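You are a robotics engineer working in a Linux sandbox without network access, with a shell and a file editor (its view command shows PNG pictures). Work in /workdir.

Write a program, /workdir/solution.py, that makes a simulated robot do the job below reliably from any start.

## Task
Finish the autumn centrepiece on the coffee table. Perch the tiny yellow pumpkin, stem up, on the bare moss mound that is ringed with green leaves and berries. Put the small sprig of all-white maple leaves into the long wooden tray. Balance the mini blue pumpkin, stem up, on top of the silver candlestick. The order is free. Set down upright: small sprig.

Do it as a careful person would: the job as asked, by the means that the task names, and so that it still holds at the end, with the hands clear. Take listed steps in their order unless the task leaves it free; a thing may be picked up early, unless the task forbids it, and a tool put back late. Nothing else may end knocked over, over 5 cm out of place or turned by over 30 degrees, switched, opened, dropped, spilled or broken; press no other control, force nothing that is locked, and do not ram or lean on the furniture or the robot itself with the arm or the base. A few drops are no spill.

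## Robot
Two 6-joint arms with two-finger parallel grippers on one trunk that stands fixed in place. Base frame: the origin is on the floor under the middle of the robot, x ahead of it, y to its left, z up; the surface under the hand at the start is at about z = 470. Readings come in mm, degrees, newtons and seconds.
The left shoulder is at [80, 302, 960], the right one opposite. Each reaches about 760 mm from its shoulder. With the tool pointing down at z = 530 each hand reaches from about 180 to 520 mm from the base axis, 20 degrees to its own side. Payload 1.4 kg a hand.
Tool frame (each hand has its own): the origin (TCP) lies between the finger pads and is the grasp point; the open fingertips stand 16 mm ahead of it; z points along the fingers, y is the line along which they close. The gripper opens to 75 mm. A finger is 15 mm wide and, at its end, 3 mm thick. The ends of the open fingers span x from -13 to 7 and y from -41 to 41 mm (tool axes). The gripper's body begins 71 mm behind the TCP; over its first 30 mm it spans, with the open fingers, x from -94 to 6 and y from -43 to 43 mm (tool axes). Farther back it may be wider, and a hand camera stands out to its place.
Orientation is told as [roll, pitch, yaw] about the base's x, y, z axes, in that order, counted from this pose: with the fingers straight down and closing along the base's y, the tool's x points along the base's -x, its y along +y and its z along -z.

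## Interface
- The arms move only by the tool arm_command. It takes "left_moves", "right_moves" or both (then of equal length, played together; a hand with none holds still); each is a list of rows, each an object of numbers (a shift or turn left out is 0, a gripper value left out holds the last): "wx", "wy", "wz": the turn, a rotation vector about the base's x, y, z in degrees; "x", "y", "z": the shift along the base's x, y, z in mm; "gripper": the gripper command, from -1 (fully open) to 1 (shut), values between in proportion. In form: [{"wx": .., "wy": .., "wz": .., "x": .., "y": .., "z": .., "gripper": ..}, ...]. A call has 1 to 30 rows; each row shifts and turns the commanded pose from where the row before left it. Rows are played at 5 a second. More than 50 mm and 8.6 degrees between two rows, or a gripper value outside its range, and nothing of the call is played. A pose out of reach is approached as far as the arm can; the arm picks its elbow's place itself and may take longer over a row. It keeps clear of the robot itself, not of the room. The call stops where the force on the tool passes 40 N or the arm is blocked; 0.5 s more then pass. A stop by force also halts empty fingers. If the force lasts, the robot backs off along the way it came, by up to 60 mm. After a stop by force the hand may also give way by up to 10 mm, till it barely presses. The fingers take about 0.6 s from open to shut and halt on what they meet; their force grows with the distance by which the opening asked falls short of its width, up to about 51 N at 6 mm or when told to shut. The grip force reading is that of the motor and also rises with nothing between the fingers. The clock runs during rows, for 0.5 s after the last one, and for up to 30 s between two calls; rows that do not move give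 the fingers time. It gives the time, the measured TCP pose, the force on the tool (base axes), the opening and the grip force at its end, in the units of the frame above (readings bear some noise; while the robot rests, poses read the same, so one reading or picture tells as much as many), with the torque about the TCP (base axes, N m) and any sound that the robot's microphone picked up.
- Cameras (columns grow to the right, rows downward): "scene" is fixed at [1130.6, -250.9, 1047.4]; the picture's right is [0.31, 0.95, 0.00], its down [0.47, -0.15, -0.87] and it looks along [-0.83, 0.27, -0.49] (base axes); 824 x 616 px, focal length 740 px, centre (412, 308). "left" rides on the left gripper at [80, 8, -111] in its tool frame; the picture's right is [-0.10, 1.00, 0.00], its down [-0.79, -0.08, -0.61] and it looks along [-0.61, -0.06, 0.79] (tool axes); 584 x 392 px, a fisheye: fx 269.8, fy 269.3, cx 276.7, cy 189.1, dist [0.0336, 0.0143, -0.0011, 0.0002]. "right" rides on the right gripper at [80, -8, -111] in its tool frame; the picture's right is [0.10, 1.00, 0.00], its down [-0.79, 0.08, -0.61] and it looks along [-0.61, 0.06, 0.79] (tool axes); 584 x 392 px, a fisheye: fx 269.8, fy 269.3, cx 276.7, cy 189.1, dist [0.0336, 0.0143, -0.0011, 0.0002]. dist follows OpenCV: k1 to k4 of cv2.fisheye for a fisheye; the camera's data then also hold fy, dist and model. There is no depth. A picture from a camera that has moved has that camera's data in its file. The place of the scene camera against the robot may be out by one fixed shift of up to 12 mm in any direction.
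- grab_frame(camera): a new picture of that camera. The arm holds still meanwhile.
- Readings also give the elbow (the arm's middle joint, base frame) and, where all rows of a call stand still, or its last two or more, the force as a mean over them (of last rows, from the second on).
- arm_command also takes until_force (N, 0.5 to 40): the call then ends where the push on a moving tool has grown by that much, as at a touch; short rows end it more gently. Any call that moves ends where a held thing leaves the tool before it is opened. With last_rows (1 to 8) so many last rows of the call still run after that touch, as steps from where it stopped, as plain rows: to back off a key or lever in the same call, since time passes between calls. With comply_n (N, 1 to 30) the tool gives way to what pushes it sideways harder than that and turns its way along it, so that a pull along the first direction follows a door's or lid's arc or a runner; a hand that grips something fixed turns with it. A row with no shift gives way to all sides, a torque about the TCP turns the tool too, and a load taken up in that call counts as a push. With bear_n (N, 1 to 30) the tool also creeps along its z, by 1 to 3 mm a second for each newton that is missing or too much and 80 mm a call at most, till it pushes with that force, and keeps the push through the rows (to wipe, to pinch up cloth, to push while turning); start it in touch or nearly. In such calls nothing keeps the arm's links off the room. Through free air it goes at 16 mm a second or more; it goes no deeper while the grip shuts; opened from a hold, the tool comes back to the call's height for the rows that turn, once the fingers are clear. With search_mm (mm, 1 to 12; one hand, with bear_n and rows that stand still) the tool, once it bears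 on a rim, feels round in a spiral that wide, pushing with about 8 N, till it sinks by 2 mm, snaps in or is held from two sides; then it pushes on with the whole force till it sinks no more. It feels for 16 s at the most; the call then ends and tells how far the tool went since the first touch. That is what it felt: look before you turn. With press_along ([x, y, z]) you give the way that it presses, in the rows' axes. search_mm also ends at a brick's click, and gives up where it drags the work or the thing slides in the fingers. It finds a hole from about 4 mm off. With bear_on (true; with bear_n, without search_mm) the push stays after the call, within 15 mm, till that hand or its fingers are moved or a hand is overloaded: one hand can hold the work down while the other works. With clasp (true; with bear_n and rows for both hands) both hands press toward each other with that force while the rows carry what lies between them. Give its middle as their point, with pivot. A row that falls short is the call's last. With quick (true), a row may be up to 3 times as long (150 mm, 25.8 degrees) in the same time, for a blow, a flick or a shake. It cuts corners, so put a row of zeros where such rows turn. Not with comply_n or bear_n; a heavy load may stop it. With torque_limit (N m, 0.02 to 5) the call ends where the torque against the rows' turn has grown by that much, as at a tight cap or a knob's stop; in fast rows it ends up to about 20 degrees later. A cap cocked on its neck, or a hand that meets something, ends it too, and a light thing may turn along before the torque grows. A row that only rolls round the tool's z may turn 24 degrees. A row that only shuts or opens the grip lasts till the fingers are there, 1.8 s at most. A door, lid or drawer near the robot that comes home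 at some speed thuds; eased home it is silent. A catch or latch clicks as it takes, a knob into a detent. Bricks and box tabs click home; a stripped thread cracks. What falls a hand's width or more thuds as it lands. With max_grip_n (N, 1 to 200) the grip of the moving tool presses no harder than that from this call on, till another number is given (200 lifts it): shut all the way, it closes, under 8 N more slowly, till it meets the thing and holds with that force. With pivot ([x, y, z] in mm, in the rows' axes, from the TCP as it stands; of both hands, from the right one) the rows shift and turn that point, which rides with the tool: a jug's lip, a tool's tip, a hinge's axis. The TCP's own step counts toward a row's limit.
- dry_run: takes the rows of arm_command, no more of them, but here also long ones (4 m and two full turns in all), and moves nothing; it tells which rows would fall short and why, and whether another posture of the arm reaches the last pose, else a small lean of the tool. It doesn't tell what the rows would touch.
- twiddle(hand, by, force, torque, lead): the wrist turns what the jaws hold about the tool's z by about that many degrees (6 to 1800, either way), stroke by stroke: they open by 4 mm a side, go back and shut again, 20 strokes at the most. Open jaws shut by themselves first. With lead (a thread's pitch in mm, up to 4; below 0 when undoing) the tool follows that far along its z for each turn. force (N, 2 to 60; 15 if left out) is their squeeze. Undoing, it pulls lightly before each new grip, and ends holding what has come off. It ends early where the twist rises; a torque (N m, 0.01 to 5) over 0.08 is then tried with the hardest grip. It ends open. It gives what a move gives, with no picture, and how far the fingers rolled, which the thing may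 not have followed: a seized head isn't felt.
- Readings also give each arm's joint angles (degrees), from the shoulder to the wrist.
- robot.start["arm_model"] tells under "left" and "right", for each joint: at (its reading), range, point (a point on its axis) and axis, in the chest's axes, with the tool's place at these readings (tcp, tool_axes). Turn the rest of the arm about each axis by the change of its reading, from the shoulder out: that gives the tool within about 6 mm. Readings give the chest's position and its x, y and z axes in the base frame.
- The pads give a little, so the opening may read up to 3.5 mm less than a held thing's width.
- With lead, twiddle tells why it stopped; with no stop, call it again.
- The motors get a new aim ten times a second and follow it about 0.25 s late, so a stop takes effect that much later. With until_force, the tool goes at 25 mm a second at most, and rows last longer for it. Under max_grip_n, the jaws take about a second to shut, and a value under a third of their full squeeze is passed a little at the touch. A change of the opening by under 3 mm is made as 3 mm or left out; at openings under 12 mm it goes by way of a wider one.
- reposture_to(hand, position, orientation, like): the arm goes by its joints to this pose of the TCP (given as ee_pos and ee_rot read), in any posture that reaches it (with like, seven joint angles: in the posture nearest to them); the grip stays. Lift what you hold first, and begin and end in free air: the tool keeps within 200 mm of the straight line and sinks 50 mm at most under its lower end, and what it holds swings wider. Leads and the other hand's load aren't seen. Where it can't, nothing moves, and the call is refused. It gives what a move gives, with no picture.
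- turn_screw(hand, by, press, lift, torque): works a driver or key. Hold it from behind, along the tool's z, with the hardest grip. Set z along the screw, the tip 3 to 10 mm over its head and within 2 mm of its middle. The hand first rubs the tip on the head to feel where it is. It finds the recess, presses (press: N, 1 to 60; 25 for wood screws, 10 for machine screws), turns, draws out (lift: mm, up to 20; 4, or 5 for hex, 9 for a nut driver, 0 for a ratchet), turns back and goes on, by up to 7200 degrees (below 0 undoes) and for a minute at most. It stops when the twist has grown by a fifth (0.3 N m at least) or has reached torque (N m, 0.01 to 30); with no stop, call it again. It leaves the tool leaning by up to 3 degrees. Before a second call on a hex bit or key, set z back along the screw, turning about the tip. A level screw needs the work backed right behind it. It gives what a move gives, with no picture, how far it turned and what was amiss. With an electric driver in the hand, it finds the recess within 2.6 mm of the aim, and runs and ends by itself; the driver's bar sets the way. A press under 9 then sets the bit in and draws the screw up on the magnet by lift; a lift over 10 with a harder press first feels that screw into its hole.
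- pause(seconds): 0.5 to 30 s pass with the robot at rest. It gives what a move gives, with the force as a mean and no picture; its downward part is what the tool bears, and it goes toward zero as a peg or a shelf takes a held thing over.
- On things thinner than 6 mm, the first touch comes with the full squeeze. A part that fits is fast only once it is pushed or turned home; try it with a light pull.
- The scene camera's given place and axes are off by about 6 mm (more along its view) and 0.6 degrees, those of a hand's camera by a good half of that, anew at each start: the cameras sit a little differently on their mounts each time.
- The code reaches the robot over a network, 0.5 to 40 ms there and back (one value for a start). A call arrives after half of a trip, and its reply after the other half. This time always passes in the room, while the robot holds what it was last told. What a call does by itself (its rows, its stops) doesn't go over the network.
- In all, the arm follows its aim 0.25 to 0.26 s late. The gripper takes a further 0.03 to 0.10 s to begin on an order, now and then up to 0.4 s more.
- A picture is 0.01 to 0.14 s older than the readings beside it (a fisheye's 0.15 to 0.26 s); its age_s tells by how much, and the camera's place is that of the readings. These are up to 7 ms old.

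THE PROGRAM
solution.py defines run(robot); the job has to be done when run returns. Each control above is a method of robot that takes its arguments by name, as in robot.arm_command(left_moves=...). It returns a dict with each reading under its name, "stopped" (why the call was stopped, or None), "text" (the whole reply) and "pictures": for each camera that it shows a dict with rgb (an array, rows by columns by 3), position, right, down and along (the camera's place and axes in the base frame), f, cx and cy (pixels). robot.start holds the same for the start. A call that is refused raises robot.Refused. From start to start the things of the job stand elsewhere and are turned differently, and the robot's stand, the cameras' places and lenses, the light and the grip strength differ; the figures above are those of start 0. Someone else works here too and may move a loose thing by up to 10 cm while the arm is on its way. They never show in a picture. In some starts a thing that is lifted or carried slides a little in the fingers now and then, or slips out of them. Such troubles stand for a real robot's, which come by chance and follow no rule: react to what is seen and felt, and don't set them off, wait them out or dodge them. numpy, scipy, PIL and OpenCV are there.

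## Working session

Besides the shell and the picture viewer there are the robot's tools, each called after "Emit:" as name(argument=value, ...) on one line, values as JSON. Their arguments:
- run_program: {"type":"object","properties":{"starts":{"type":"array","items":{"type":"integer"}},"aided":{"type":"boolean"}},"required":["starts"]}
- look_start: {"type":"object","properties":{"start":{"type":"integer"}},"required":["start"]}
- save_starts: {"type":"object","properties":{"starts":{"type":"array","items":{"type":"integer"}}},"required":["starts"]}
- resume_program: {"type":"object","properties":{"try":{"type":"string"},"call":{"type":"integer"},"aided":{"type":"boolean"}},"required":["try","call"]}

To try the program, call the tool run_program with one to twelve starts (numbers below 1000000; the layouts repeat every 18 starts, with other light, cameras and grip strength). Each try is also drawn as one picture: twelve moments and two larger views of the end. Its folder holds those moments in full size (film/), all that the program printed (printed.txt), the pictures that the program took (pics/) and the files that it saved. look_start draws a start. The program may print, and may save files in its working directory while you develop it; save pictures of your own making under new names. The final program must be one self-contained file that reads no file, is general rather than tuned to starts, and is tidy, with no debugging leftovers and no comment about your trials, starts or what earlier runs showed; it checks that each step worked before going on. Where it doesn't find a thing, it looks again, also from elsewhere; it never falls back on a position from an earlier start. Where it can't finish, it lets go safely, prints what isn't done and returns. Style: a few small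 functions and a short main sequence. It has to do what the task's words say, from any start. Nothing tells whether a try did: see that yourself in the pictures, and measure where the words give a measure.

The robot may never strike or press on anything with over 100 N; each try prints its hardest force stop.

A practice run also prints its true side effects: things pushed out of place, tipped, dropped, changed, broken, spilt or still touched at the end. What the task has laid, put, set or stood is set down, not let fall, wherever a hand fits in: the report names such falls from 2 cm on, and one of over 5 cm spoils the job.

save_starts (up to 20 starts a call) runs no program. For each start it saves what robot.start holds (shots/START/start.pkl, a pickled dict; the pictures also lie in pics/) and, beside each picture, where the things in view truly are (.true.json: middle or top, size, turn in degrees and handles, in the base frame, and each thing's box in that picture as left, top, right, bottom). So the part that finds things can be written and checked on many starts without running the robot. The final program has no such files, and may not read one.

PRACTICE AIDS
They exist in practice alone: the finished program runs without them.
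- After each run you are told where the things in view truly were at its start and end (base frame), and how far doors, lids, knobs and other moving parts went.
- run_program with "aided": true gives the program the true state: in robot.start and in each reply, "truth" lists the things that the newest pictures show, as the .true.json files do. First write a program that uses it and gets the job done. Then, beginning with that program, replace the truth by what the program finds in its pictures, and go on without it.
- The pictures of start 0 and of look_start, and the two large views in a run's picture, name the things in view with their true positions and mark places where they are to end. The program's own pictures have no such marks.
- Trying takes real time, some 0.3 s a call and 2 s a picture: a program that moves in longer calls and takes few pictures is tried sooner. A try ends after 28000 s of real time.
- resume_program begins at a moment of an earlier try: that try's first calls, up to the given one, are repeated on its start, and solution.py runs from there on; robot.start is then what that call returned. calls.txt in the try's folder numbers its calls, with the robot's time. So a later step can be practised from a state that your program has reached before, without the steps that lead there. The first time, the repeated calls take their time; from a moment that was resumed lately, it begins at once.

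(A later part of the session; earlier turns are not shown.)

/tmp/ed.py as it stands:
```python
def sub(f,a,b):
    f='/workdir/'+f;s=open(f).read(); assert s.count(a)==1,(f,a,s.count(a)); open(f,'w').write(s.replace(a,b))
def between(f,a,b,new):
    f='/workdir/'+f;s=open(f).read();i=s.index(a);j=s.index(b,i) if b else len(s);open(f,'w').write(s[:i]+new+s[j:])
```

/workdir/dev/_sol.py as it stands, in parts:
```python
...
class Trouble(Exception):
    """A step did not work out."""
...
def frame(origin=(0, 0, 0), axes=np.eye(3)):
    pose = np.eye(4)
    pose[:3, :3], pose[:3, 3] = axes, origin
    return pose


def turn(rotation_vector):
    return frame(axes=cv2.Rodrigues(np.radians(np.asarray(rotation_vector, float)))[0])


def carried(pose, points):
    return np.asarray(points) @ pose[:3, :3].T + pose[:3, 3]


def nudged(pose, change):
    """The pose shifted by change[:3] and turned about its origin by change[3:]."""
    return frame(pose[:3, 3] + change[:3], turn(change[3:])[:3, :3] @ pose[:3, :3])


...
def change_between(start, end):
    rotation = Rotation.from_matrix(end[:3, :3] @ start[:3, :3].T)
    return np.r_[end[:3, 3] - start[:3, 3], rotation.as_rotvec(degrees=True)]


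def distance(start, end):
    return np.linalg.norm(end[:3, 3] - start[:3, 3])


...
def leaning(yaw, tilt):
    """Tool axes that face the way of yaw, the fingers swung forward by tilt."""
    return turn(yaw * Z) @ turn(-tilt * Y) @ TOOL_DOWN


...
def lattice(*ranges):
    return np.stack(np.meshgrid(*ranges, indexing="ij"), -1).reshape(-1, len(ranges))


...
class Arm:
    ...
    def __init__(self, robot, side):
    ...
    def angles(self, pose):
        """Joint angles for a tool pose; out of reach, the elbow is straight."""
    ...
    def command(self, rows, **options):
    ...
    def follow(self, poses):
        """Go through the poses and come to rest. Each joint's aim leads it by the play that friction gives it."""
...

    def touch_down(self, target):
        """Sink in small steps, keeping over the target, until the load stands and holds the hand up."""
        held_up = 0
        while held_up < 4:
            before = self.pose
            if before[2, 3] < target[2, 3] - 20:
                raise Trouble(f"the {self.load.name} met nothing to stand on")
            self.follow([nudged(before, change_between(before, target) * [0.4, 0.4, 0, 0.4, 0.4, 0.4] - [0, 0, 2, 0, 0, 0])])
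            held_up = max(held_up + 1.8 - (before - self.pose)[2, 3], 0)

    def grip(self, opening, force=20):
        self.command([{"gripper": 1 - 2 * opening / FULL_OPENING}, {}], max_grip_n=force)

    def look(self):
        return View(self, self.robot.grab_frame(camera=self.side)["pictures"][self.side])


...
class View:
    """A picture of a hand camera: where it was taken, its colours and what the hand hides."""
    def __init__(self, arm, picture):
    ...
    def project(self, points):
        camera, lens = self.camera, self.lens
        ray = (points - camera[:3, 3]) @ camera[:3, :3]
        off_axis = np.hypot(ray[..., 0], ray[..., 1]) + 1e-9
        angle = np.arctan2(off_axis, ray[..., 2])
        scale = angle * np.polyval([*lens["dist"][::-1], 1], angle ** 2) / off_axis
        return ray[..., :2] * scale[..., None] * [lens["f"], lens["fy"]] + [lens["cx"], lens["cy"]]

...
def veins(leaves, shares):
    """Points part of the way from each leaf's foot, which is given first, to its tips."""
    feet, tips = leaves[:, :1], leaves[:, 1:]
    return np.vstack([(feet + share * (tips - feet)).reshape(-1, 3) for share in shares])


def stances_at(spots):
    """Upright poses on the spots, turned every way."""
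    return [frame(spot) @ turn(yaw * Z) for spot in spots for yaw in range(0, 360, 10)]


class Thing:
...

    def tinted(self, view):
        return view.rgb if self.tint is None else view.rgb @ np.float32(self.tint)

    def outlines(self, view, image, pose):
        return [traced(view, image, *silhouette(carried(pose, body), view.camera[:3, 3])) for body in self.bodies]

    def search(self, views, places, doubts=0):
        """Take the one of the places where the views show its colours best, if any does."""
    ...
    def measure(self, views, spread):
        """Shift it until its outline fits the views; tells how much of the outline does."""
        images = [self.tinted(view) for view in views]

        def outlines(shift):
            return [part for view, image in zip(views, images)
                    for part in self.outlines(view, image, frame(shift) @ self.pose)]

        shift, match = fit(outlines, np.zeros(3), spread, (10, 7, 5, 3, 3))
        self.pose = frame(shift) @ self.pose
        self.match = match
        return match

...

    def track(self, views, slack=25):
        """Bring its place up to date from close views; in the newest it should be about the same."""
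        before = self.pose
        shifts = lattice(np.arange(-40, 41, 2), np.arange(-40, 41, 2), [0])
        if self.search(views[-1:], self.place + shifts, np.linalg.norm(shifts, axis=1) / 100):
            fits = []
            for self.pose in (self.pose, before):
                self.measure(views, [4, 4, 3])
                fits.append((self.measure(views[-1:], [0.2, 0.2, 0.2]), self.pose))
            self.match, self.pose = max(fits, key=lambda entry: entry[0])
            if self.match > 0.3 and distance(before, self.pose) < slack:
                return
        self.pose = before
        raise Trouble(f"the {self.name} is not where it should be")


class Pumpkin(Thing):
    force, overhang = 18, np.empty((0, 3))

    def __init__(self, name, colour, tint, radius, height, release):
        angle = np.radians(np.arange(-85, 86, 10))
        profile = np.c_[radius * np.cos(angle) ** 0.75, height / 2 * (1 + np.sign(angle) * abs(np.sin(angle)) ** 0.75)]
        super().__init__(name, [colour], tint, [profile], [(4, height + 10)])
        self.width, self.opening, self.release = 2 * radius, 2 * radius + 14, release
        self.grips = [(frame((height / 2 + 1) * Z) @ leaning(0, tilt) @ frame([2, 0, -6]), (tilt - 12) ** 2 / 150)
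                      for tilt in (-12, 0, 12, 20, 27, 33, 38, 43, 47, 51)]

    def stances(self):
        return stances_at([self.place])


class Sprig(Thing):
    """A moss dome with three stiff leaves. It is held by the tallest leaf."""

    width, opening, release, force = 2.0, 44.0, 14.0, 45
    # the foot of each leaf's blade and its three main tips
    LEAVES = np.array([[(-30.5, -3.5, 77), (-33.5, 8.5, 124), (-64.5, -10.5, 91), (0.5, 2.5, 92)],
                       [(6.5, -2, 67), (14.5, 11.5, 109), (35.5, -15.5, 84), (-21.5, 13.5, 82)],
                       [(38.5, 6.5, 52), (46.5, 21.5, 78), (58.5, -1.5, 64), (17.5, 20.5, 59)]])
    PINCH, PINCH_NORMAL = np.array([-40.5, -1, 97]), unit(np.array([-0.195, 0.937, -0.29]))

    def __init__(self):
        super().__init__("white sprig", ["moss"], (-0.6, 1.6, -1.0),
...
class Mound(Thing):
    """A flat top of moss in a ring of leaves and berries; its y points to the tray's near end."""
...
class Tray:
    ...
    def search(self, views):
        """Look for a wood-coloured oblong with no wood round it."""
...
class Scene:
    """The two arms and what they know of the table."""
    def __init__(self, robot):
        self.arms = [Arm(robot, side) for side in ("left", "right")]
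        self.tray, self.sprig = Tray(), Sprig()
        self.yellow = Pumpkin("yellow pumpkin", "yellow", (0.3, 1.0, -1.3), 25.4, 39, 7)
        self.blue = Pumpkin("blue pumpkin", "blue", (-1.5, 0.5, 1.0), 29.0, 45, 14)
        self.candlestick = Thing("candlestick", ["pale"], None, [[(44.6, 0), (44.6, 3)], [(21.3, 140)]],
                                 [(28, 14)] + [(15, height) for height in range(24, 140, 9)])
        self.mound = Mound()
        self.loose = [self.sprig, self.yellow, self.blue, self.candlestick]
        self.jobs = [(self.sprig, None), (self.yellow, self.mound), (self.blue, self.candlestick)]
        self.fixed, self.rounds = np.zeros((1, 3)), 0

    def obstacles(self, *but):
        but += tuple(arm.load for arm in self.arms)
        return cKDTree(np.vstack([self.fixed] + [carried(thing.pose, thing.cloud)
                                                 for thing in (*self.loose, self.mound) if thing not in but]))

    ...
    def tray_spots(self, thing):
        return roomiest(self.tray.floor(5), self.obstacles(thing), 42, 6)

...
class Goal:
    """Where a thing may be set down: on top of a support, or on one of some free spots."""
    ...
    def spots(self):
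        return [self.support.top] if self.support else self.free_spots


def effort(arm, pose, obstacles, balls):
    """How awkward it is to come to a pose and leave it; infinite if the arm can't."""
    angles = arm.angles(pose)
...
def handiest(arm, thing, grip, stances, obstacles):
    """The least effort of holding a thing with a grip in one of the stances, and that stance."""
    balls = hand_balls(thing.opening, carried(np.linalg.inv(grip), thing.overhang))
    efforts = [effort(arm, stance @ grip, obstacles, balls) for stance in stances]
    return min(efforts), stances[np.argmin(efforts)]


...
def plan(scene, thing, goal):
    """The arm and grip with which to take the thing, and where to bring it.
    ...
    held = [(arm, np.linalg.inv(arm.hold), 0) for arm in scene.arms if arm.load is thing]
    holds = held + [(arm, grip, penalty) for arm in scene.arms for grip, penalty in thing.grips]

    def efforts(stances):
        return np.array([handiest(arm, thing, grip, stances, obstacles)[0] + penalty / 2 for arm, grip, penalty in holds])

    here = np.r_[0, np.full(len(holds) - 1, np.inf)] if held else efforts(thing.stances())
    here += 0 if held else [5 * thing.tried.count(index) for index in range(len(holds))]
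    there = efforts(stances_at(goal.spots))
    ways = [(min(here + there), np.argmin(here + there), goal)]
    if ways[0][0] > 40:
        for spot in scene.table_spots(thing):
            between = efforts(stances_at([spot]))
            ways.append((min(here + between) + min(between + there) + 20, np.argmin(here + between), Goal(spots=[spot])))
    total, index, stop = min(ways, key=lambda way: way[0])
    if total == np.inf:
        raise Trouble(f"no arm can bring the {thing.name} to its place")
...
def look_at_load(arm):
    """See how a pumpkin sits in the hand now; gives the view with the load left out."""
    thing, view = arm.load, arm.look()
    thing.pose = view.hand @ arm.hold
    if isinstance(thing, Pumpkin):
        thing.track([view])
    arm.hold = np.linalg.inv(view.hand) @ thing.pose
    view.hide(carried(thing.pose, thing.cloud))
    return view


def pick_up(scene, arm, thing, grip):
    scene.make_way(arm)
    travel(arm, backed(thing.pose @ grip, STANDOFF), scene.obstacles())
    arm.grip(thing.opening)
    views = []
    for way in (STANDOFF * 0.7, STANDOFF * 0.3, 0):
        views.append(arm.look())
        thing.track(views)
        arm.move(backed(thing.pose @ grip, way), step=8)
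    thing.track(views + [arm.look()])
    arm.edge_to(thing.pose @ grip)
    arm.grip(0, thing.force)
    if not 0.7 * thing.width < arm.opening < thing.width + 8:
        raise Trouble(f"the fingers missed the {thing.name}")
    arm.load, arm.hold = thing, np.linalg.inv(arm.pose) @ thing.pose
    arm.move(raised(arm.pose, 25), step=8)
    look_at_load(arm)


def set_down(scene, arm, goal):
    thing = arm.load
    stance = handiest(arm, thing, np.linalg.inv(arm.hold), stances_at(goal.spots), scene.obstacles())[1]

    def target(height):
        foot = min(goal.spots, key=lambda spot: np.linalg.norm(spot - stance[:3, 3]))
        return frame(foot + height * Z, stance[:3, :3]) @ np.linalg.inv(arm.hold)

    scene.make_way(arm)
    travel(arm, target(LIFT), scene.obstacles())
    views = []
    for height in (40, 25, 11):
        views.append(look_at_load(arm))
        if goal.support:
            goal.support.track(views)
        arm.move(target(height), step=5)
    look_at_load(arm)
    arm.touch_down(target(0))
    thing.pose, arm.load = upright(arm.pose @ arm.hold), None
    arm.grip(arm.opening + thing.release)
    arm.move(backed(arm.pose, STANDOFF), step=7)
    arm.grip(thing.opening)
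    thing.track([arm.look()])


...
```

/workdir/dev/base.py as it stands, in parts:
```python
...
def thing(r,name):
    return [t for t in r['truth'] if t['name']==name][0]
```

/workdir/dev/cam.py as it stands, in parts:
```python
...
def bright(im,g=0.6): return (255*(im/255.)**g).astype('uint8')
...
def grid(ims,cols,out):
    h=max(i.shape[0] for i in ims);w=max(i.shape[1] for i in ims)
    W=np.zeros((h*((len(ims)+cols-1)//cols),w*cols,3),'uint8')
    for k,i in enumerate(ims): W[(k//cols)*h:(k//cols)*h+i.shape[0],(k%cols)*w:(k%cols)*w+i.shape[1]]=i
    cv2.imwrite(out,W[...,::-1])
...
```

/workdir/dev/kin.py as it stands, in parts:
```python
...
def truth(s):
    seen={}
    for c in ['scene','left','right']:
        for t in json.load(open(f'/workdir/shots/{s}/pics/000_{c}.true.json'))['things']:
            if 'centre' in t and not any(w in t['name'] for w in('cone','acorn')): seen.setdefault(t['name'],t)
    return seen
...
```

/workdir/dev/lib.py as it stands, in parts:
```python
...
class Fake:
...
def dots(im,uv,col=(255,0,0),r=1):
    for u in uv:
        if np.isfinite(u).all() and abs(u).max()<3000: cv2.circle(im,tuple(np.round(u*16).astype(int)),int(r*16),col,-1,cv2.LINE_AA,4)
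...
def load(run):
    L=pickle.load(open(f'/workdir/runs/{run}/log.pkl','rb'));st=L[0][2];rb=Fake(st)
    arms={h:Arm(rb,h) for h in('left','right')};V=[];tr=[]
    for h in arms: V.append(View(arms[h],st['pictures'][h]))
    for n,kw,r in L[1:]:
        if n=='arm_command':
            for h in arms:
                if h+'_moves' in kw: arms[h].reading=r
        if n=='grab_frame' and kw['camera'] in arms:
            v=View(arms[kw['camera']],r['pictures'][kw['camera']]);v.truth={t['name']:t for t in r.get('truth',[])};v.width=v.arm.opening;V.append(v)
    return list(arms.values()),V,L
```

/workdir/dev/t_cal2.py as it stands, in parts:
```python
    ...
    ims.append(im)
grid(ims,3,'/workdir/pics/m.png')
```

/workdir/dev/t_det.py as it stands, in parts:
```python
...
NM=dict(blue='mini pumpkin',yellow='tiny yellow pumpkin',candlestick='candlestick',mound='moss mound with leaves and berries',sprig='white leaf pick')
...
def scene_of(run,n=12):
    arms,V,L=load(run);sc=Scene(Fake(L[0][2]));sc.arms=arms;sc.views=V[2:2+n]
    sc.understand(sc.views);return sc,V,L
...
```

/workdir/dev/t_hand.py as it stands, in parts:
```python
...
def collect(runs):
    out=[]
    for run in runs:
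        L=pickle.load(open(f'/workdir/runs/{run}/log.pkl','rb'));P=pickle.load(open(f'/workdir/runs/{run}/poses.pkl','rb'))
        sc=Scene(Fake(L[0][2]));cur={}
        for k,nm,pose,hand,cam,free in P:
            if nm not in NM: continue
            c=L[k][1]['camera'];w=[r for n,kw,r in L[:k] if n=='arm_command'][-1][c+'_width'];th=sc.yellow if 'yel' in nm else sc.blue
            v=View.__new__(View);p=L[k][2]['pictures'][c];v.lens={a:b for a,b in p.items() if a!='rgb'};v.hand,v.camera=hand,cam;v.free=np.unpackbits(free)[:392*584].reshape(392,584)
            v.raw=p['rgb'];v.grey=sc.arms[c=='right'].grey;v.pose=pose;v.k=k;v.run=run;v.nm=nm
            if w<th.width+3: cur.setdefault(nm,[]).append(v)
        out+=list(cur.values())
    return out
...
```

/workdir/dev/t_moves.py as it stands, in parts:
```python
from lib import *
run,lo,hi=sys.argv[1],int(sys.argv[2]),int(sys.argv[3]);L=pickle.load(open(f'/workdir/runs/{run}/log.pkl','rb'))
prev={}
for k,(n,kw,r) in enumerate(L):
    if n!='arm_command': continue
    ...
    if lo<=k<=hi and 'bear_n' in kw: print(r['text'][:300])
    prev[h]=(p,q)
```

```bash
cd /workdir/dev && tail -16 ../runs/014_start11/notes.txt | cut -c1-200; python t_moves.py 014_start11 150 166; tail -13 ../runs/012_start9/notes.txt | cut -c1-200;  python t_moves.py 012_start9 126 140
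```

```text
138   track blue pumpkin [293.8 163.4 471.1] moved [ 0.5  0.7 -1.4] sc 0.60 m 0.90 err [-7.2 -3.6  1.1] tilt 0 w 72.4
140   track blue pumpkin [293.5 163.3 470.9] moved [-0.2 -0.1 -0.3] sc 0.58 m 0.95 err [-7.5 -3.7  0.9] tilt 0 w 72.4
142   track blue pumpkin [293.7 163.2 471. ] moved [ 0.1 -0.2  0.2] sc 0.58 m 0.82 err [-7.3 -3.8  1. ] tilt 0 w 72.4
144   track blue pumpkin [293.7 163.1 471.2] moved [ 0.1 -0.1  0.2] sc 0.57 m 0.70 err [-7.3 -3.9  1.2] tilt 0 w 72.4
147   track blue pumpkin [295.2 162.7 497.7] moved [-0.3 -0.6 -0.1] sc 0.56 m 0.74 err [-6.8 -3.3  1.7] tilt 0 w 58.3
147 > set_down left
149   track blue pumpkin [290.5 -42.8 665.9] moved [-0.  -0.5 -0.3] sc 0.62 m 0.70 err [-5.5 -3.8  2.9] tilt 1 w 58.3
149   track candlestick [293.6 -50.  468.9] moved [ 2.8 -4.  -2.1] sc 0.65 m 0.91 err [-4.4 -7.  -1.1] tilt 0 w 58.3
151   track blue pumpkin [296.3 -55.1 651.2] moved [0.1 0.2 0. ] sc 0.62 m 0.70 err [-5.7 -4.1  2.2] tilt 0 w 58.3
151   track candlestick [293.7 -50.9 467.2] moved [ 0.1 -0.9 -1.7] sc 0.59 m 0.94 err [-4.3 -7.9 -2.8] tilt 0 w 58.3
153   track blue pumpkin [292.3 -50.1 631.6] moved [-0.1 -0.  -0.1] sc 0.59 m 0.67 err [-5.7 -4.1  2.6] tilt 1 w 58.3
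153   track candlestick [293.7 -50.8 467.1] moved [-0.1  0.1 -0.1] sc 0.63 m 0.93 err [-4.3 -7.8 -2.9] tilt 0 w 58.3
155   track blue pumpkin [294.4 -51.9 618.6] moved [-0.  -0.5 -0.1] sc 0.57 m 0.63 err [-4.6 -3.9  2.6] tilt 1 w 58.3
155 > touch_down left
161   sank [ 1.3 -3.7 -7.  -0.5 -0.4  0.2] foot [296.  -55.1 610.8] [-2.5, 4.4, 6.7] [-56.1  61.2  79.4  13.3  -1.    3.6]
165   track blue pumpkin [296.6 -54.3 612. ] moved [0.6 0.8 1.2] sc 0.54 m 0.95 err [-4.4 -3.3  2. ] tilt 0 w 72.4
150 5 cmd [  0.4  -3.9 -25.2   0.4   0.5   0.4] got [  5.  -12.  -14.8] dq [ 0.3  3.8 -3.6 -0.9  0.   0.3] F [-0.1, 1.5, -0.2] 
152 5 cmd [ -2.5   4.7 -19.7   0.6   0.5   0.2] got [ -4.    4.7 -19.6] dq [ 0.   2.8  0.1 -2.1  0.   0.3] F [-2.2, 2.6, 2.1] 
154 4 cmd [  3.6  -1.3 -12.8  -0.4  -0.3  -0.2] got [  2.6  -0.7 -13.2] dq [-0.1  2.4 -1.2 -1.4  0.  -0.3] F [-1.8, 2.8, 2.4] 
156 2 cmd [-0.8  0.5 -2.7  0.1  0.1  0.1] got [ 0.2 -1.3 -1.5] dq [ 0.   0.3  0.  -0.4  0.   0. ] F [-1.3, 1.5, 2.8] 
157 2 cmd [-0.6  1.  -2.2  0.1  0.1  0.1] got [-1.7  1.6 -3.5] dq [ 0.   0.5  0.  -0.1  0.   0.1] F [-1.3, 2.2, 2.4] 
158 2 cmd [-0.1  1.  -3.5  0.1  0.   0.1] got [-0.1  0.2 -1.5] dq [ 0.1  0.2  0.  -0.2  0.   0. ] F [-1.5, 1.8, 3.4] 
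159 2 cmd [ 0.7 -0.4 -1.8 -0.1 -0.1  0.1] got [ 0.8  0.7 -0.2] dq [-0.2  0.  -0.1  0.   0.  -0.1] F [-2.5, 2.8, 4.4] 
160 2 cmd [ 0.2 -1.  -1.7 -0.1 -0.1  0. ] got [ 2.9 -4.2 -0.3] dq [ 0.   0.2 -0.3 -0.8  0.1  0.3] F [-2.6, 3.7, 6.3] 
161 2 cmd [-1.5  1.4 -2.1  0.3  0.2 -0.3] got [-0.8 -0.8 -0.1] dq [ 0.1  0.1 -0.2  0.1  0.   0. ] F [-2.5, 4.4, 6.7] 
162 2 cmd [0 0 0 0 0 0] got [-1.1  2.2 -4. ] dq [ 0.   0.6 -0.2  0.1  0.   0. ] F [-1.6, 2.4, 3.2] 
163 12 cmd [-3.3  7.9 79.1 -1.1 -0.7 -0.1] got [-6.1 11.9 69.2] dq [ -0.2 -13.4   7.7   5.4  -0.1  -0.2] F [2.0, -2.4, -3.9] 
164 2 cmd [0 0 0 0 0 0] got [-0.2  0.  -0.1] dq [0. 0. 0. 0. 0. 0.] F [2.3, -2.6, -2.8] 
166 30 cmd [ 42.9 481.2  85.8   5.3   9.3  69.6] got [ 43.4 478.9  87.9] dq [-79.7 -21.4  14.6  17.9   1.3 -10.6] F [-1.2, -2.4, -0.3] 
113   track blue pumpkin [406.7  26.8 472.4] moved [-0.1 -0.5  0.3] sc 0.63 m 0.88 err [-1.3 -5.2  2.4] tilt 0 w 71.7
115   track blue pumpkin [406.9  26.7 472.4] moved [ 0.2 -0.1  0. ] sc 0.63 m 0.78 err [-1.1 -5.3  2.4] tilt 0 w 71.7
119   track blue pumpkin [405.3  25.4 497.4] moved [-1.6  0.6  1.2] sc 0.60 m 0.88 err [-1.7 -5.6  4.4] tilt 0 w 56.1
119 > set_down right
123   track blue pumpkin [ 385.8 -252.9  656.3] moved [0.9 0.4 0.2] sc 0.62 m 0.84 err [-5.2 -5.9  1.3] tilt 2 w 55.9
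123   track candlestick [ 384.5 -252.8  467.2] moved [ 0.5 -0.1 -2.7] sc 0.71 m 0.85 err [-3.5 -5.8 -2.8] tilt 0 w 55.9
125   track blue pumpkin [ 382.3 -253.9  634.6] moved [-0.1  0.1  0.1] sc 0.61 m 0.80 err [-5.7 -5.9  1.6] tilt 2 w 55.9
125   track candlestick [ 384.4 -252.8  467.2] moved [-0.1  0.   0. ] sc 0.69 m 0.93 err [-3.6 -5.8 -2.8] tilt 0 w 55.9
129   track blue pumpkin [ 385.1 -252.9  622.1] moved [-0.1 -0.   0.2] sc 0.61 m 0.88 err [-5.9 -4.9  2.1] tilt 2 w 55.9
129   track candlestick [ 384.  -252.6  467.5] moved [-0.4  0.2  0.3] sc 0.60 m 0.85 err [-4.  -5.6 -2.5] tilt 0 w 55.9
130 > touch_down right
132   sank [ 5.6  0.6 -3.8  0.1 -0.7  0. ] foot [ 391.6 -250.4  611.3] [-3.3, -0.1, 6.9] [  8.2  50.7 115.1 -19.2   0.6  -2. ]
136   track blue pumpkin [ 393.3 -252.4  609.8] moved [ 1.7 -2.  -1.5] sc 0.60 m 0.90 err [-4.7 -6.4 -0.2] tilt 0 w 71.9
126 4 cmd [  1.8   1.2 -12.7  -0.1  -0.3   0.4] got [  5.7   1.4 -12. ] dq [ 0.1  3.1 -1.3 -2.7  0.2 -0.1] F [0.0, 0.1, 1.8] 
127 2 cmd [-4.7 -0.7  0.3  0.3  0.8  0. ] got [-6.2 -1.5 -1.2] dq [-0.1  0.   0.5  0.5 -0.2  0. ] F [-0.2, 0.7, -1.5] 
128 2 cmd [ 7.   2.   2.1  0.  -1.2  0.3] got [3.3 1.3 0.7] dq [ 0.1  0.  -0.3 -0.2 -0.1 -0.2] F [-0.8, -0.6, -0.2] 
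130 3 cmd [ -2.7  -0.3 -10.4  -0.2   0.4  -0.6] got [ 0.9  1.  -7.4] dq [ 0.1  1.8 -0.9 -0.7  0.1  0.4] F [-1.4, -0.4, 2.7] 
131 3 cmd [ 4.1  0.7 -3.2  0.1 -0.5  0. ] got [ 5.5  0.6 -3.5] dq [-0.1  1.  -1.  -0.8  0.  -0.1] F [-2.4, 0.5, 3.7] 
132 7 cmd [0 0 0 0 0 0] got [ 0.1  0.1 -0.3] dq [0.1 0.1 0.  0.  0.  0. ] F [-3.3, -0.1, 6.9] {'bear_n': 2, 'press_along': [0, 0, -1]}
time: 207.1
left_ee_pos: [281.7, 478.5, 805.1]
left_ee_rot: [0.4, 3.1, 21.6]
left_ft_force: [1.1, 0.3, -1.4]
left_mean force: [1.62, 0.66, -1.27]
left_ft_torque: [0.03, 0.0, 0.02]
left_width: 56.3
left_grasp_force: 0.0
left_joint angles: [-36.0, 26.7, 0.0, 114.4, 41.7, 91.2, -14.3]
left_elbow: [172.
133 2 cmd [0 0 0 0 0 0] got [-1.5 -0.7 -2.9] dq [-0.1  0.5 -0.2 -0.1  0.   0. ] F [-1.0, -0.7, 3.4] 
134 2 cmd [0 0 0 0 0 0] got [ 2.5  0.6 -1.2] dq [ 0.   0.5  0.  -1.3  0.   0. ] F [0.4, -0.3, 1.3] 
135 10 cmd [-18.6  -4.7  72.7   0.2  -1.    0.3] got [-19.4  -4.3  68.4] dq [ -0.2 -17.7   9.2   7.8  -0.1  -0.2] F [2.0, 1.5, -2.6] 
137 2 cmd [ 3.2  0.1  0.5  0.2 -0.4 -0.5] got [-0.5  0.7  1.2] dq [-0.1 -0.2  0.   0.1 -0.2 -0.8] F [1.7, 1.0, -2.1] 
138 2 cmd [ 0.4  0.4 -4.6  0.3  0.7  0.5] got [ 1.1  0.9 -0.1] dq [ 0.2  0.1 -0.1 -0.1  0.3  0.4] F [-2.8, -0.8, 0.9] 
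139 2 cmd [ 0.   0.  19.8  0.  -0.   0. ] got [ 1.2  0.1 21.1] dq [ 0.  -4.9  0.2  4.4  0.1  0. ] F [1.8, 1.0, -3.1] 
140 16 cmd [ -77.4 -228.8   82.1    1.4   20.6  -30.8] got [ -82.6 -226.5   78.1] dq [-43.8  -4.4 -20.6  47.2   0.7 -13.9] F [0.4, 0.9, -2.3] 
```

```bash
cd /workdir/dev && cat > /tmp/s.py <<'E'
import sys;sys.path.insert(0,'/workdir/dev')
from lib import *
ims=[]
for run in ('014_start11','014_start16','014_start17','014_start5'):
    L=pickle.load(open(f'/workdir/runs/{run}/log.pkl','rb'));P=pickle.load(open(f'/workdir/runs/{run}/poses.pkl','rb'));m=Mound()
    M=[p for p in P if 'moss' in p[1]][-3:];Q=[p for p in P if 'yellow' in p[1]][-2:]
    for k,nm,pose,hand,cam,free in [M[0],M[2],Q[1]]:
        c=L[k][1]['camera'];p=L[k][2]['pictures'][c];v=View.__new__(View);v.lens=p;v.camera=cam
        im=cv2.resize(bright(p['rgb'],.6)[0:270,130:430],None,fx=2,fy=2);cv2.putText(im,f'{run[2:]} {k}',(5,20),0,.5,(255,255,0))
        dots(im,(v.project(carried(M[2][2],veins(m.LEAVES,np.linspace(0,1,7))))-[130,0])*2+.5,(255,0,0),1.5);ims.append(im)
grid(ims,3,'/workdir/pics/m.png')
E
python /tmp/s.py
```

```text
(no output)
```

View /workdir/pics/m.png

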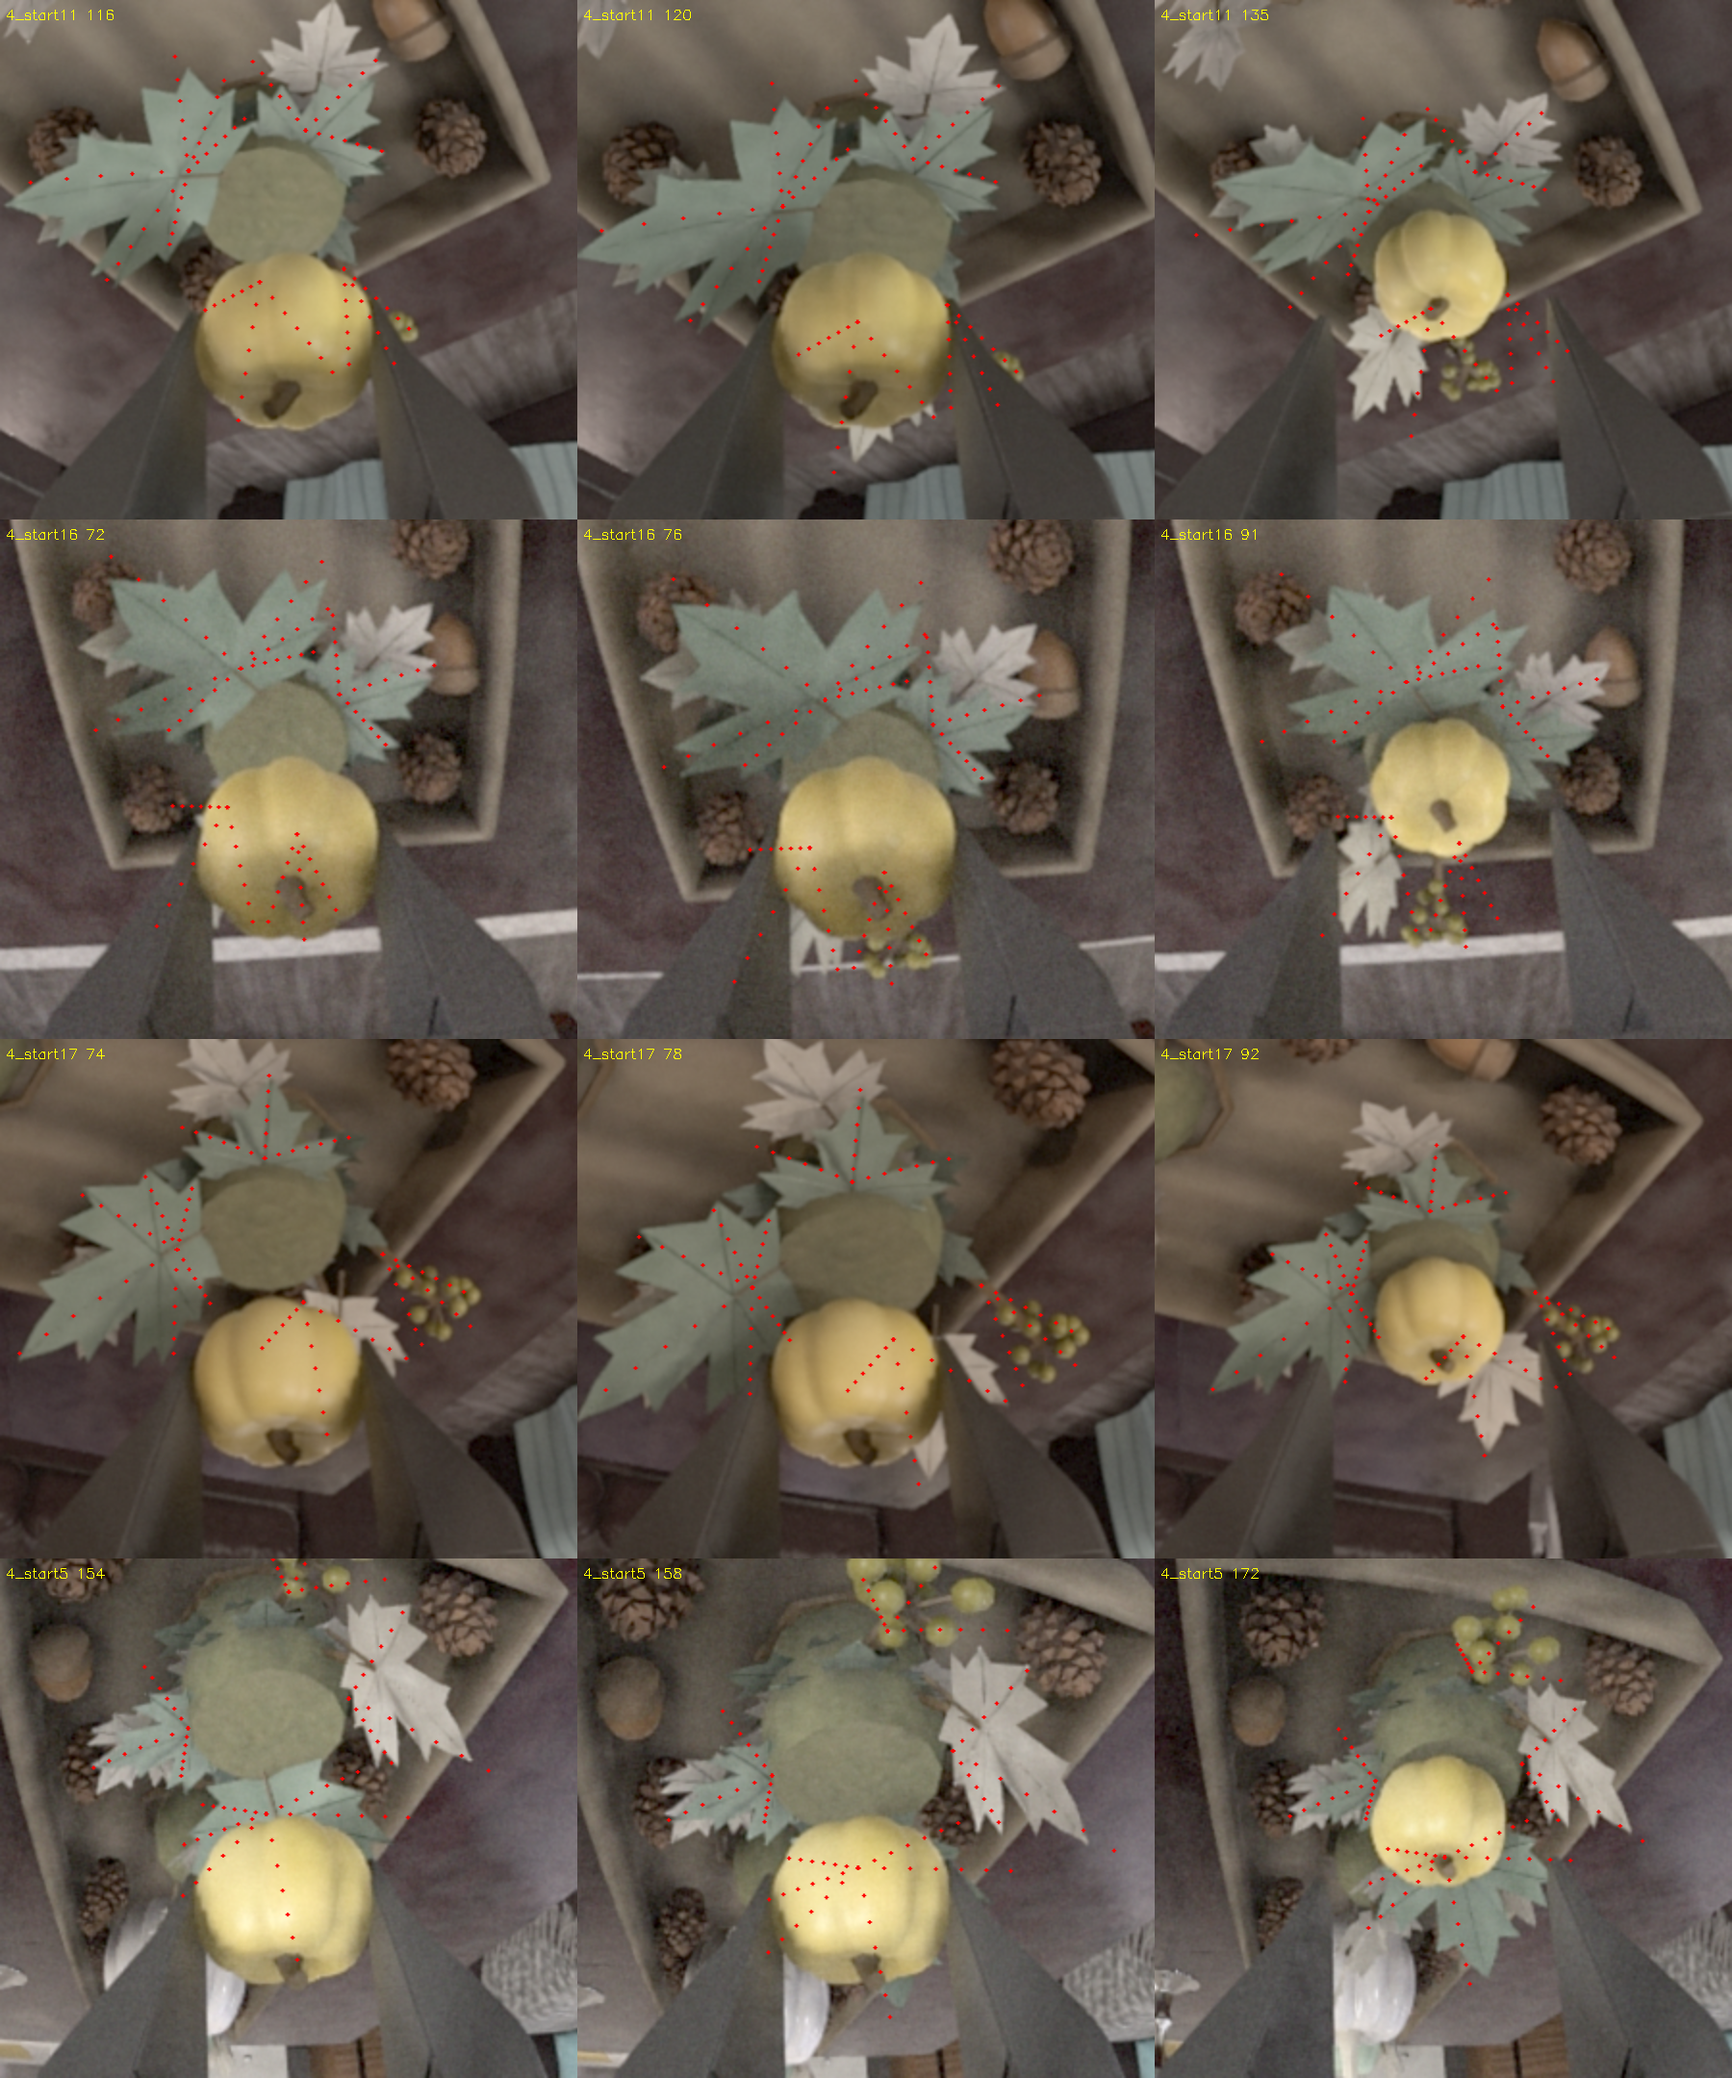

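```bash
cd /workdir/dev && cat t_plan.py; ls /tmp/scene*.pkl | tr '\n' ' '; python - <<'E'
from kin import truth
for s in range(18):
    T=truth(s);print(s,*[T[k]['centre'][:2] for k in('moss mound with leaves and berries','tiny yellow pumpkin','mini pumpkin','candlestick','white leaf pick')])
E
```

```text
from lib import *
import _sol
class Spot:
    def __init__(s,p): s.p=p
    def spots(s): return [s.p]
_sol.Spot=Spot
class G:
    def __init__(s,f): s.spots=f
def relay_spots(self,thing):
    table=lattice(np.arange(220,480,10),np.arange(-120,121,10),[TABLE_HEIGHT])
    return roomiest(table[self.tray.depth(table)<0],self.obstacles(thing),60,5)
Scene.relay_spots=relay_spots
for s in sys.argv[1:]:
    sc=pickle.load(open(f'/tmp/scene{s}.pkl','rb'));t=time.time()
    print('==',s,sc.tray.pose[:2,3],sc.sprig.place[:2],sc.yellow.place[:2],sc.blue.place[:2],sc.candlestick.place[:2])
    sp=roomiest(sc.tray.floor(5),sc.obstacles(sc.sprig),42,4);print([carried(np.linalg.inv(sc.tray.pose),p)[:2] for p in sp])
    for th,g in((sc.sprig,G(lambda:sp)),(sc.yellow,G(lambda:[sc.mound.place+59*Z])),(sc.blue,G(lambda:[sc.candlestick.place+140*Z]))):
        try:
            arm,grip,stop=plan(sc,th,g)
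            e,st=handiest(arm,th,grip,stances_at(stop.spots()),sc.obstacles(th));print('   ',arm.angles(th.pose@grip),arm.angles(st@grip),st[:3,3],round(e))
        except Trouble as e: print(e)
        th.pose=frame(g.spots()[0])
    print(time.time()-t)
/tmp/scene0.pkl /tmp/scene1.pkl /tmp/scene11.pkl /tmp/scene14.pkl /tmp/scene15.pkl /tmp/scene16.pkl /tmp/scene2.pkl /tmp/scene3.pkl /tmp/scene4.pkl /tmp/scene5.pkl /tmp/scene6.pkl /tmp/scene7.pkl /tmp/scene8.pkl /tmp/scene9.pkl 0 [463.0, 269.0] [322.0, 397.0] [299.0, 9.0] [291.0, -251.0] [293.0, 188.0]
1 [579.0, 272.0] [307.0, 287.0] [411.0, -27.0] [347.0, -208.0] [388.0, 111.0]
2 [579.0, 108.0] [456.0, 236.0] [422.0, -177.0] [332.0, -339.0] [358.0, -64.0]
3 [579.0, 401.0] [429.0, 395.0] [285.0, 33.0] [399.0, 51.0] [341.0, 257.0]
4 [615.0, 219.0] [396.0, 319.0] [384.0, -27.0] [409.0, -269.0] [421.0, 130.0]
5 [529.0, 32.0] [356.0, -103.0] [294.0, -264.0] [302.0, -459.0] [252.0, -124.0]
6 [634.0, 169.0] [366.0, 237.0] [456.0, -82.0] [333.0, -184.0] [337.0, 71.0]
7 [629.0, 308.0] [429.0, 336.0] [362.0, 38.0] [433.0, -166.0] [338.0, 189.0]
8 [529.0, 29.0] [365.0, 165.0] [369.0, -263.0] [247.0, -286.0] [346.0, -132.0]
9 [679.0, 218.0] [383.0, 289.0] [408.0, 32.0] [388.0, -247.0] [416.0, 172.0]
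10 [612.0, 219.0] [359.0, 284.0] [345.0, -105.0] [351.0, -283.0] [335.0, 149.0]
11 [529.0, 433.0] [256.0, 435.0] [301.0, 167.0] [298.0, -43.0] [296.0, 324.0]
12 [546.0, 219.0] [390.0, 307.0] [337.0, -103.0] [327.0, -321.0] [344.0, 37.0]
13 [616.0, 269.0] [383.0, 394.0] [333.0, -90.0] [410.0, -220.0] [367.0, 41.0]
14 [579.0, 20.0] [268.0, 26.0] [299.0, -287.0] [345.0, -427.0] [326.0, -161.0]
15 [629.0, 295.0] [333.0, 208.0] [453.0, -110.0] [412.0, -214.0] [438.0, 255.0]
16 [529.0, 414.0] [245.0, 372.0] [353.0, 173.0] [237.0, 25.0] [344.0, 351.0]
17 [579.0, 396.0] [297.0, 446.0] [277.0, 132.0] [297.0, 16.0] [329.0, 314.0]
```

```bash
cd /workdir && PYTHONPATH=/tmp python - <<'E'
from ed import *
f='src/d_things.py'
sub(f,'''def stances_at(spots):
    """Upright poses on the spots, turned every way."""
    return [frame(spot) @ turn(yaw * Z) for spot in spots for yaw in range(0, 360, 10)]
''','''def stances_at(spots):
    """Upright poses on the spots, turned every way."""
    return [frame(spot) @ turn(yaw * Z) for spot in spots for yaw in range(0, 360, 10)]
''')
sub(f,'''    def tinted(self, view):
        return view.rgb if self.tint''','''    def perches(self):
        """How a load may stand on it."""
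        return stances_at([self.top])

    def tinted(self, view):
        return view.rgb if self.tint''')
sub(f,'''        """Shift it until its outline fits the views; tells how much of the outline does."""''','''        """Shift it along its axes until its outline fits the views; tells how much of the outline does."""''')
sub(f,"self.outlines(view, image, frame(shift) @ self.pose)]","self.outlines(view, image, self.pose @ frame(shift))]")
sub(f,"        self.pose = frame(shift) @ self.pose\n","        self.pose = self.pose @ frame(shift)\n")
between(f,"    def track(self, views, slack=25):","class Pumpkin",'''    def track(self, views, reach=(40, 40, 0), spread=(4, 4, 3)):
        """Bring its place up to date from close views; in the newest it should be about the same."""
        before, shifts = self.pose, lattice(*(np.arange(-way, way + 1, 2) for way in reach))
        if self.search(views[-1:], carried(before, shifts), np.linalg.norm(shifts, axis=1) / 100):
            fits = []
            for self.pose in (self.pose, before):
                self.measure(views, spread)
                fits.append((self.measure(views[-1:], np.divide(spread, 20)), self.pose))
            self.match, self.pose = max(fits, key=lambda entry: entry[0])
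            if self.match > 0.3 and distance(before, self.pose) < 25:
                return
        self.pose = before
        raise Trouble(f"the {self.name} is not where it should be")


''')
sub(f,"    def __init__(self, name, colour, tint, radius, height, release):","    def __init__(self, name, colour, tint, radius, height, bite, release):")
sub(f,"self.grips = [(frame((height / 2 + 1) * Z) @ leaning(0, tilt) @ frame([2, 0, -6]), (tilt - 12) ** 2 / 150)",
"self.grips = [(frame(height / 2 * Z) @ leaning(0, tilt) @ frame([2, 0, bite - 16]), (tilt - 12) ** 2 / 150)")
sub(f,'''class Pumpkin(Thing):
''','''class Pumpkin(Thing):
    """It is held round its middle, with the fingertips reaching past that by bite."""

''')
sub(f,"width, opening, release, force = 2.0, 44.0, 14.0, 45","width, opening, release, force = 1.5, 44.0, 14.0, 45")
sub(f,'''    def outlines(self, view, image, pose):
        """Its far edge''','''    def perches(self):
        """Only so do the fingers come down in the gaps between its leaves."""
        return [self.pose @ frame(self.height * Z) @ turn(yaw * Z) for yaw in np.r_[-60:-9:10, 120:171:10]]

    def outlines(self, view, image, pose):
        """Its far edge''')
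f='src/g_scene.py'
sub(f,"25.4, 39, 7)","25.4, 39, 8, 10)");sub(f,"29.0, 45, 14)","29.0, 45, 12, 14)")
f='src/h_plan.py'
sub(f,'''        return [self.support.top] if self.support else self.free_spots
''','''        return [self.support.top] if self.support else self.free_spots

    def stances(self):
        return self.support.perches() if self.support else stances_at(self.free_spots)
''')
sub(f,"there = efforts(stances_at(goal.spots))","there = efforts(goal.stances())")
f='src/i_job.py'
sub(f,"stances_at(goal.spots), scene","goal.stances(), scene")
sub(f,"thing.track([view])\n    arm.hold","thing.track([view], reach=(0, 4, 16), spread=(0.02, 2, 3))\n    arm.hold")
sub(f,"if not 0.7 * thing.width < arm.opening","if not 0.55 * thing.width < arm.opening")
f='src/b_arm.py'
between(f,"    def touch_down(self, target):","    def grip(",'''    def touch_down(self, target):
        """Sink in small steps, keeping over the target, until the load stands and holds the hand up.

        The higher above the target, the clearer that has to be felt. Then stop pressing.
        """
        held_up = 0
        while held_up < np.clip(1.5 + (self.pose - target)[2, 3] / 2, 2, 4.5):
            before = self.pose
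            if before[2, 3] < target[2, 3] - 20:
                raise Trouble(f"the {self.load.name} met nothing to stand on")
            step = change_between(before, target) * [0.4, 0.4, 0, 0.4, 0.4, 0.4] - [0, 0, 2, 0, 0, 0]
            self.follow([nudged(before, step)])
            held_up = max(held_up + 1.8 - (before - self.pose)[2, 3], 0)
        self.command([{"z": held_up + 2}])

''')
E
cd dev; cat > t_plan.py <<'E'
from t_det import *
import _sol
for run in sys.argv[1:]:
    s=run.split('start')[1]
    if not os.path.exists(f'/tmp/sc{s}.pkl'):
        sc,V,L=scene_of(run);del sc.views
        for a in sc.arms: a.robot=None;a.reading={k:w for k,w in a.reading.items() if k!='pictures'}
        pickle.dump(sc,open(f'/tmp/sc{s}.pkl','wb'))
    old=pickle.load(open(f'/tmp/sc{s}.pkl','rb'));sc=Scene(Fake(pickle.load(open(f'/workdir/runs/{run}/log.pkl','rb'))[0][2]));sc.arms,sc.fixed,sc.tray=old.arms,old.fixed,old.tray
    for k in NM: getattr(sc,k).pose=getattr(old,k).pose
    o=s
    for th,sup in sc.jobs:
        g=Goal(sup,sc.tray_spots(th))
        try:
            arm,grip,stop=plan(sc,th,g)
            e,st=handiest(arm,th,grip,stop.stances(),sc.obstacles(th));o+=f' | {plan.info[1][0]} {plan.info[2:]} yaw {np.degrees(np.arctan2(st[1,0],st[0,0])):.0f} {arm.angles(st@grip)[[2,4,5]].round()}'
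            th.pose=st
        except Trouble as e: o+=str(e)
    print(o,flush=True)
E
(python t_plan.py $(ls ../runs | grep ^012) 010_start0 > /tmp/a.txt &  python t_plan.py 014_start1? 010_start3 $(ls ../runs | grep ^014_start1) 2>&1 > /tmp/b.txt | tail -1; wait); cat /tmp/a.txt /tmp/b.txt
```

```text
FileNotFoundError: [Errno 2] No such file or directory: '/workdir/runs/014_start1?/log.pkl'
1 | l (np.int64(4), True, 8, 7, np.float64(8.1)) yaw -20 [ 42. -15. -10.] | l (np.int64(3), True, 12, 1, np.float64(12.4)) yaw -32 [35. -9. 27.] | r (np.int64(2), True, 0, 0, np.float64(0.1)) yaw 20 [114.   1.  -3.]
2 | l (np.int64(6), True, 6, 3, np.float64(5.5)) yaw -40 [ 39. -14.  -9.] | l (np.int64(4), True, 10, 1, np.float64(10.2)) yaw -31 [36. -5.  9.] | r (np.int64(2), True, 1, 0, np.float64(0.6)) yaw -20 [122.  -2.  11.]
4 | r (np.int64(1), True, 16, 10, np.float64(16.0)) yaw 110 [32. -1. 52.] | l (np.int64(5), True, 13, 2, np.float64(13.0)) yaw -31 [ 41. -13.  21.] | r (np.int64(2), True, 0, 0, np.float64(0.1)) yaw 0 [101.  -1.   5.]
5 | r (np.int64(2), True, 13, 12, np.float64(13.4)) yaw 20 [ 38. -17.  -2.] | l (np.int64(4), True, 10, 1, np.float64(10.1)) yaw -30 [48. -0.  0.] | r (np.int64(2), True, 0, 0, np.float64(0.4)) yaw -50 [118.  -3.  16.]
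6 | r (np.int64(4), True, 9, 8, np.float64(9.0)) yaw 0 [ 38. -12. -18.] | l (np.int64(6), True, 21, 5, np.float64(20.8)) yaw -32 [ 29. -12.  16.] | r (np.int64(2), True, 0, 0, np.float64(0.2)) yaw 20 [115.  -1.   3.]
7 | r (np.int64(4), True, 3, 2, np.float64(3.1)) yaw 20 [ 38. -10. -23.] | l (np.int64(5), True, 14, 2, np.float64(14.4)) yaw -30 [ 34. -18.  30.] | r (np.int64(2), True, 0, 0, np.float64(0.0)) yaw 20 [85. -0.  1.]
8 | r (np.int64(3), True, 10, 4, np.float64(9.6)) yaw 80 [40. 10. 54.] | l (np.int64(4), True, 10, 1, np.float64(10.1)) yaw -31 [43. -0.  0.] | r (np.int64(1), True, 6, 2, np.float64(6.1)) yaw 70 [133.   0. -55.]
9 | r (np.int64(6), True, 19, 4, np.float64(18.5)) yaw 10 [ 31.  -2. -28.] | l (np.int64(9), True, 35, 14, np.float64(34.9)) yaw -12 [33. -3.  2.] | r (np.int64(3), True, 1, 0, np.float64(0.5)) yaw 10 [115.   1.  -2.]
0 | l (np.int64(5), True, 10, 3, np.float64(10.0)) yaw 70 [73. 22. 57.] | l (np.int64(2), True, 12, 0, np.float64(11.9)) yaw -21 [81. -3. 16.] | r (np.int64(2), True, 3, 0, np.float64(3.2)) yaw 60 [132.   8. -44.]
```

```bash
cd /workdir/dev; sed -i 's/plan.info = .*/plan.info = (thing.name, arm.side, int(index % len(thing.grips)), stop is goal, round(total), round(here[index]), round(ways[0][0]))/' ../src/h_plan.py; (python t_plan.py 010_start3 014_start1{0,1,2,3} > /tmp/a.txt &  python t_plan.py 014_start1{4,5,6,7} > /tmp/b.txt; wait); cat /tmp/a.txt /tmp/b.txt
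```

```text
3 | l (2, True, 5, 2, 5) yaw -10 [ 43. -17.  -1.] | l (3, True, 13, 0, 13) yaw -22 [ 33. -10.  30.] | l (2, True, 0, 0, 0) yaw -40 [79. -1.  3.]
10 | r (4, True, 7, 6, 7) yaw 0 [ 48. -14. -12.] | l (4, True, 12, 1, 12) yaw -31 [ 31. -11.  22.] | r (2, True, 0, 0, 0) yaw 0 [117.  -1.   3.]
11 | l (2, True, 4, 2, 4) yaw -10 [ 53. -17.   3.] | l (2, True, 18, 4, 18) yaw -22 [42. -7. 35.] | l (2, True, 0, 0, 0) yaw -60 [80. -1.  4.]
12 | r (3, True, 6, 2, 6) yaw 120 [38. 14. 37.] | l (4, True, 11, 1, 11) yaw -31 [ 68. -10.  21.] | r (2, True, 1, 0, 1) yaw -30 [123.  -5.  25.]
13 | r (4, True, 2, 1, 2) yaw 10 [ 53. -12. -18.] | l (4, True, 13, 1, 13) yaw -31 [ 31. -13.  26.] | r (2, True, 0, 0, 0) yaw 10 [101.  -0.   2.]
14 | r (2, True, 6, 2, 6) yaw 50 [ 39. -13. -40.] | l (6, True, 20, 9, 20) yaw -31 [38. -1.  2.] | r (2, True, 0, 0, 0) yaw -20 [113.   1.  -5.]
15 | l (4, True, 11, 8, 11) yaw 10 [ 32.  -4. -40.] | l (5, True, 19, 7, 19) yaw -32 [ 33. -17.  29.] | r (2, True, 0, 0, 0) yaw 10 [101.  -1.   3.]
16 | l (0, True, 13, 9, 13) yaw -10 [ 40. -16.   6.] | l (1, True, 22, 0, 22) yaw -61 [35.  0. 69.] | l (0, True, 9, 3, 9) yaw -70 [77.  2.  9.]
17 | l (2, True, 4, 2, 4) yaw 0 [ 38. -17. -11.] | l (3, True, 15, 3, 15) yaw -21 [ 38. -11.  31.] | l (2, True, 1, 1, 1) yaw -60 [98. -2.  9.]
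```

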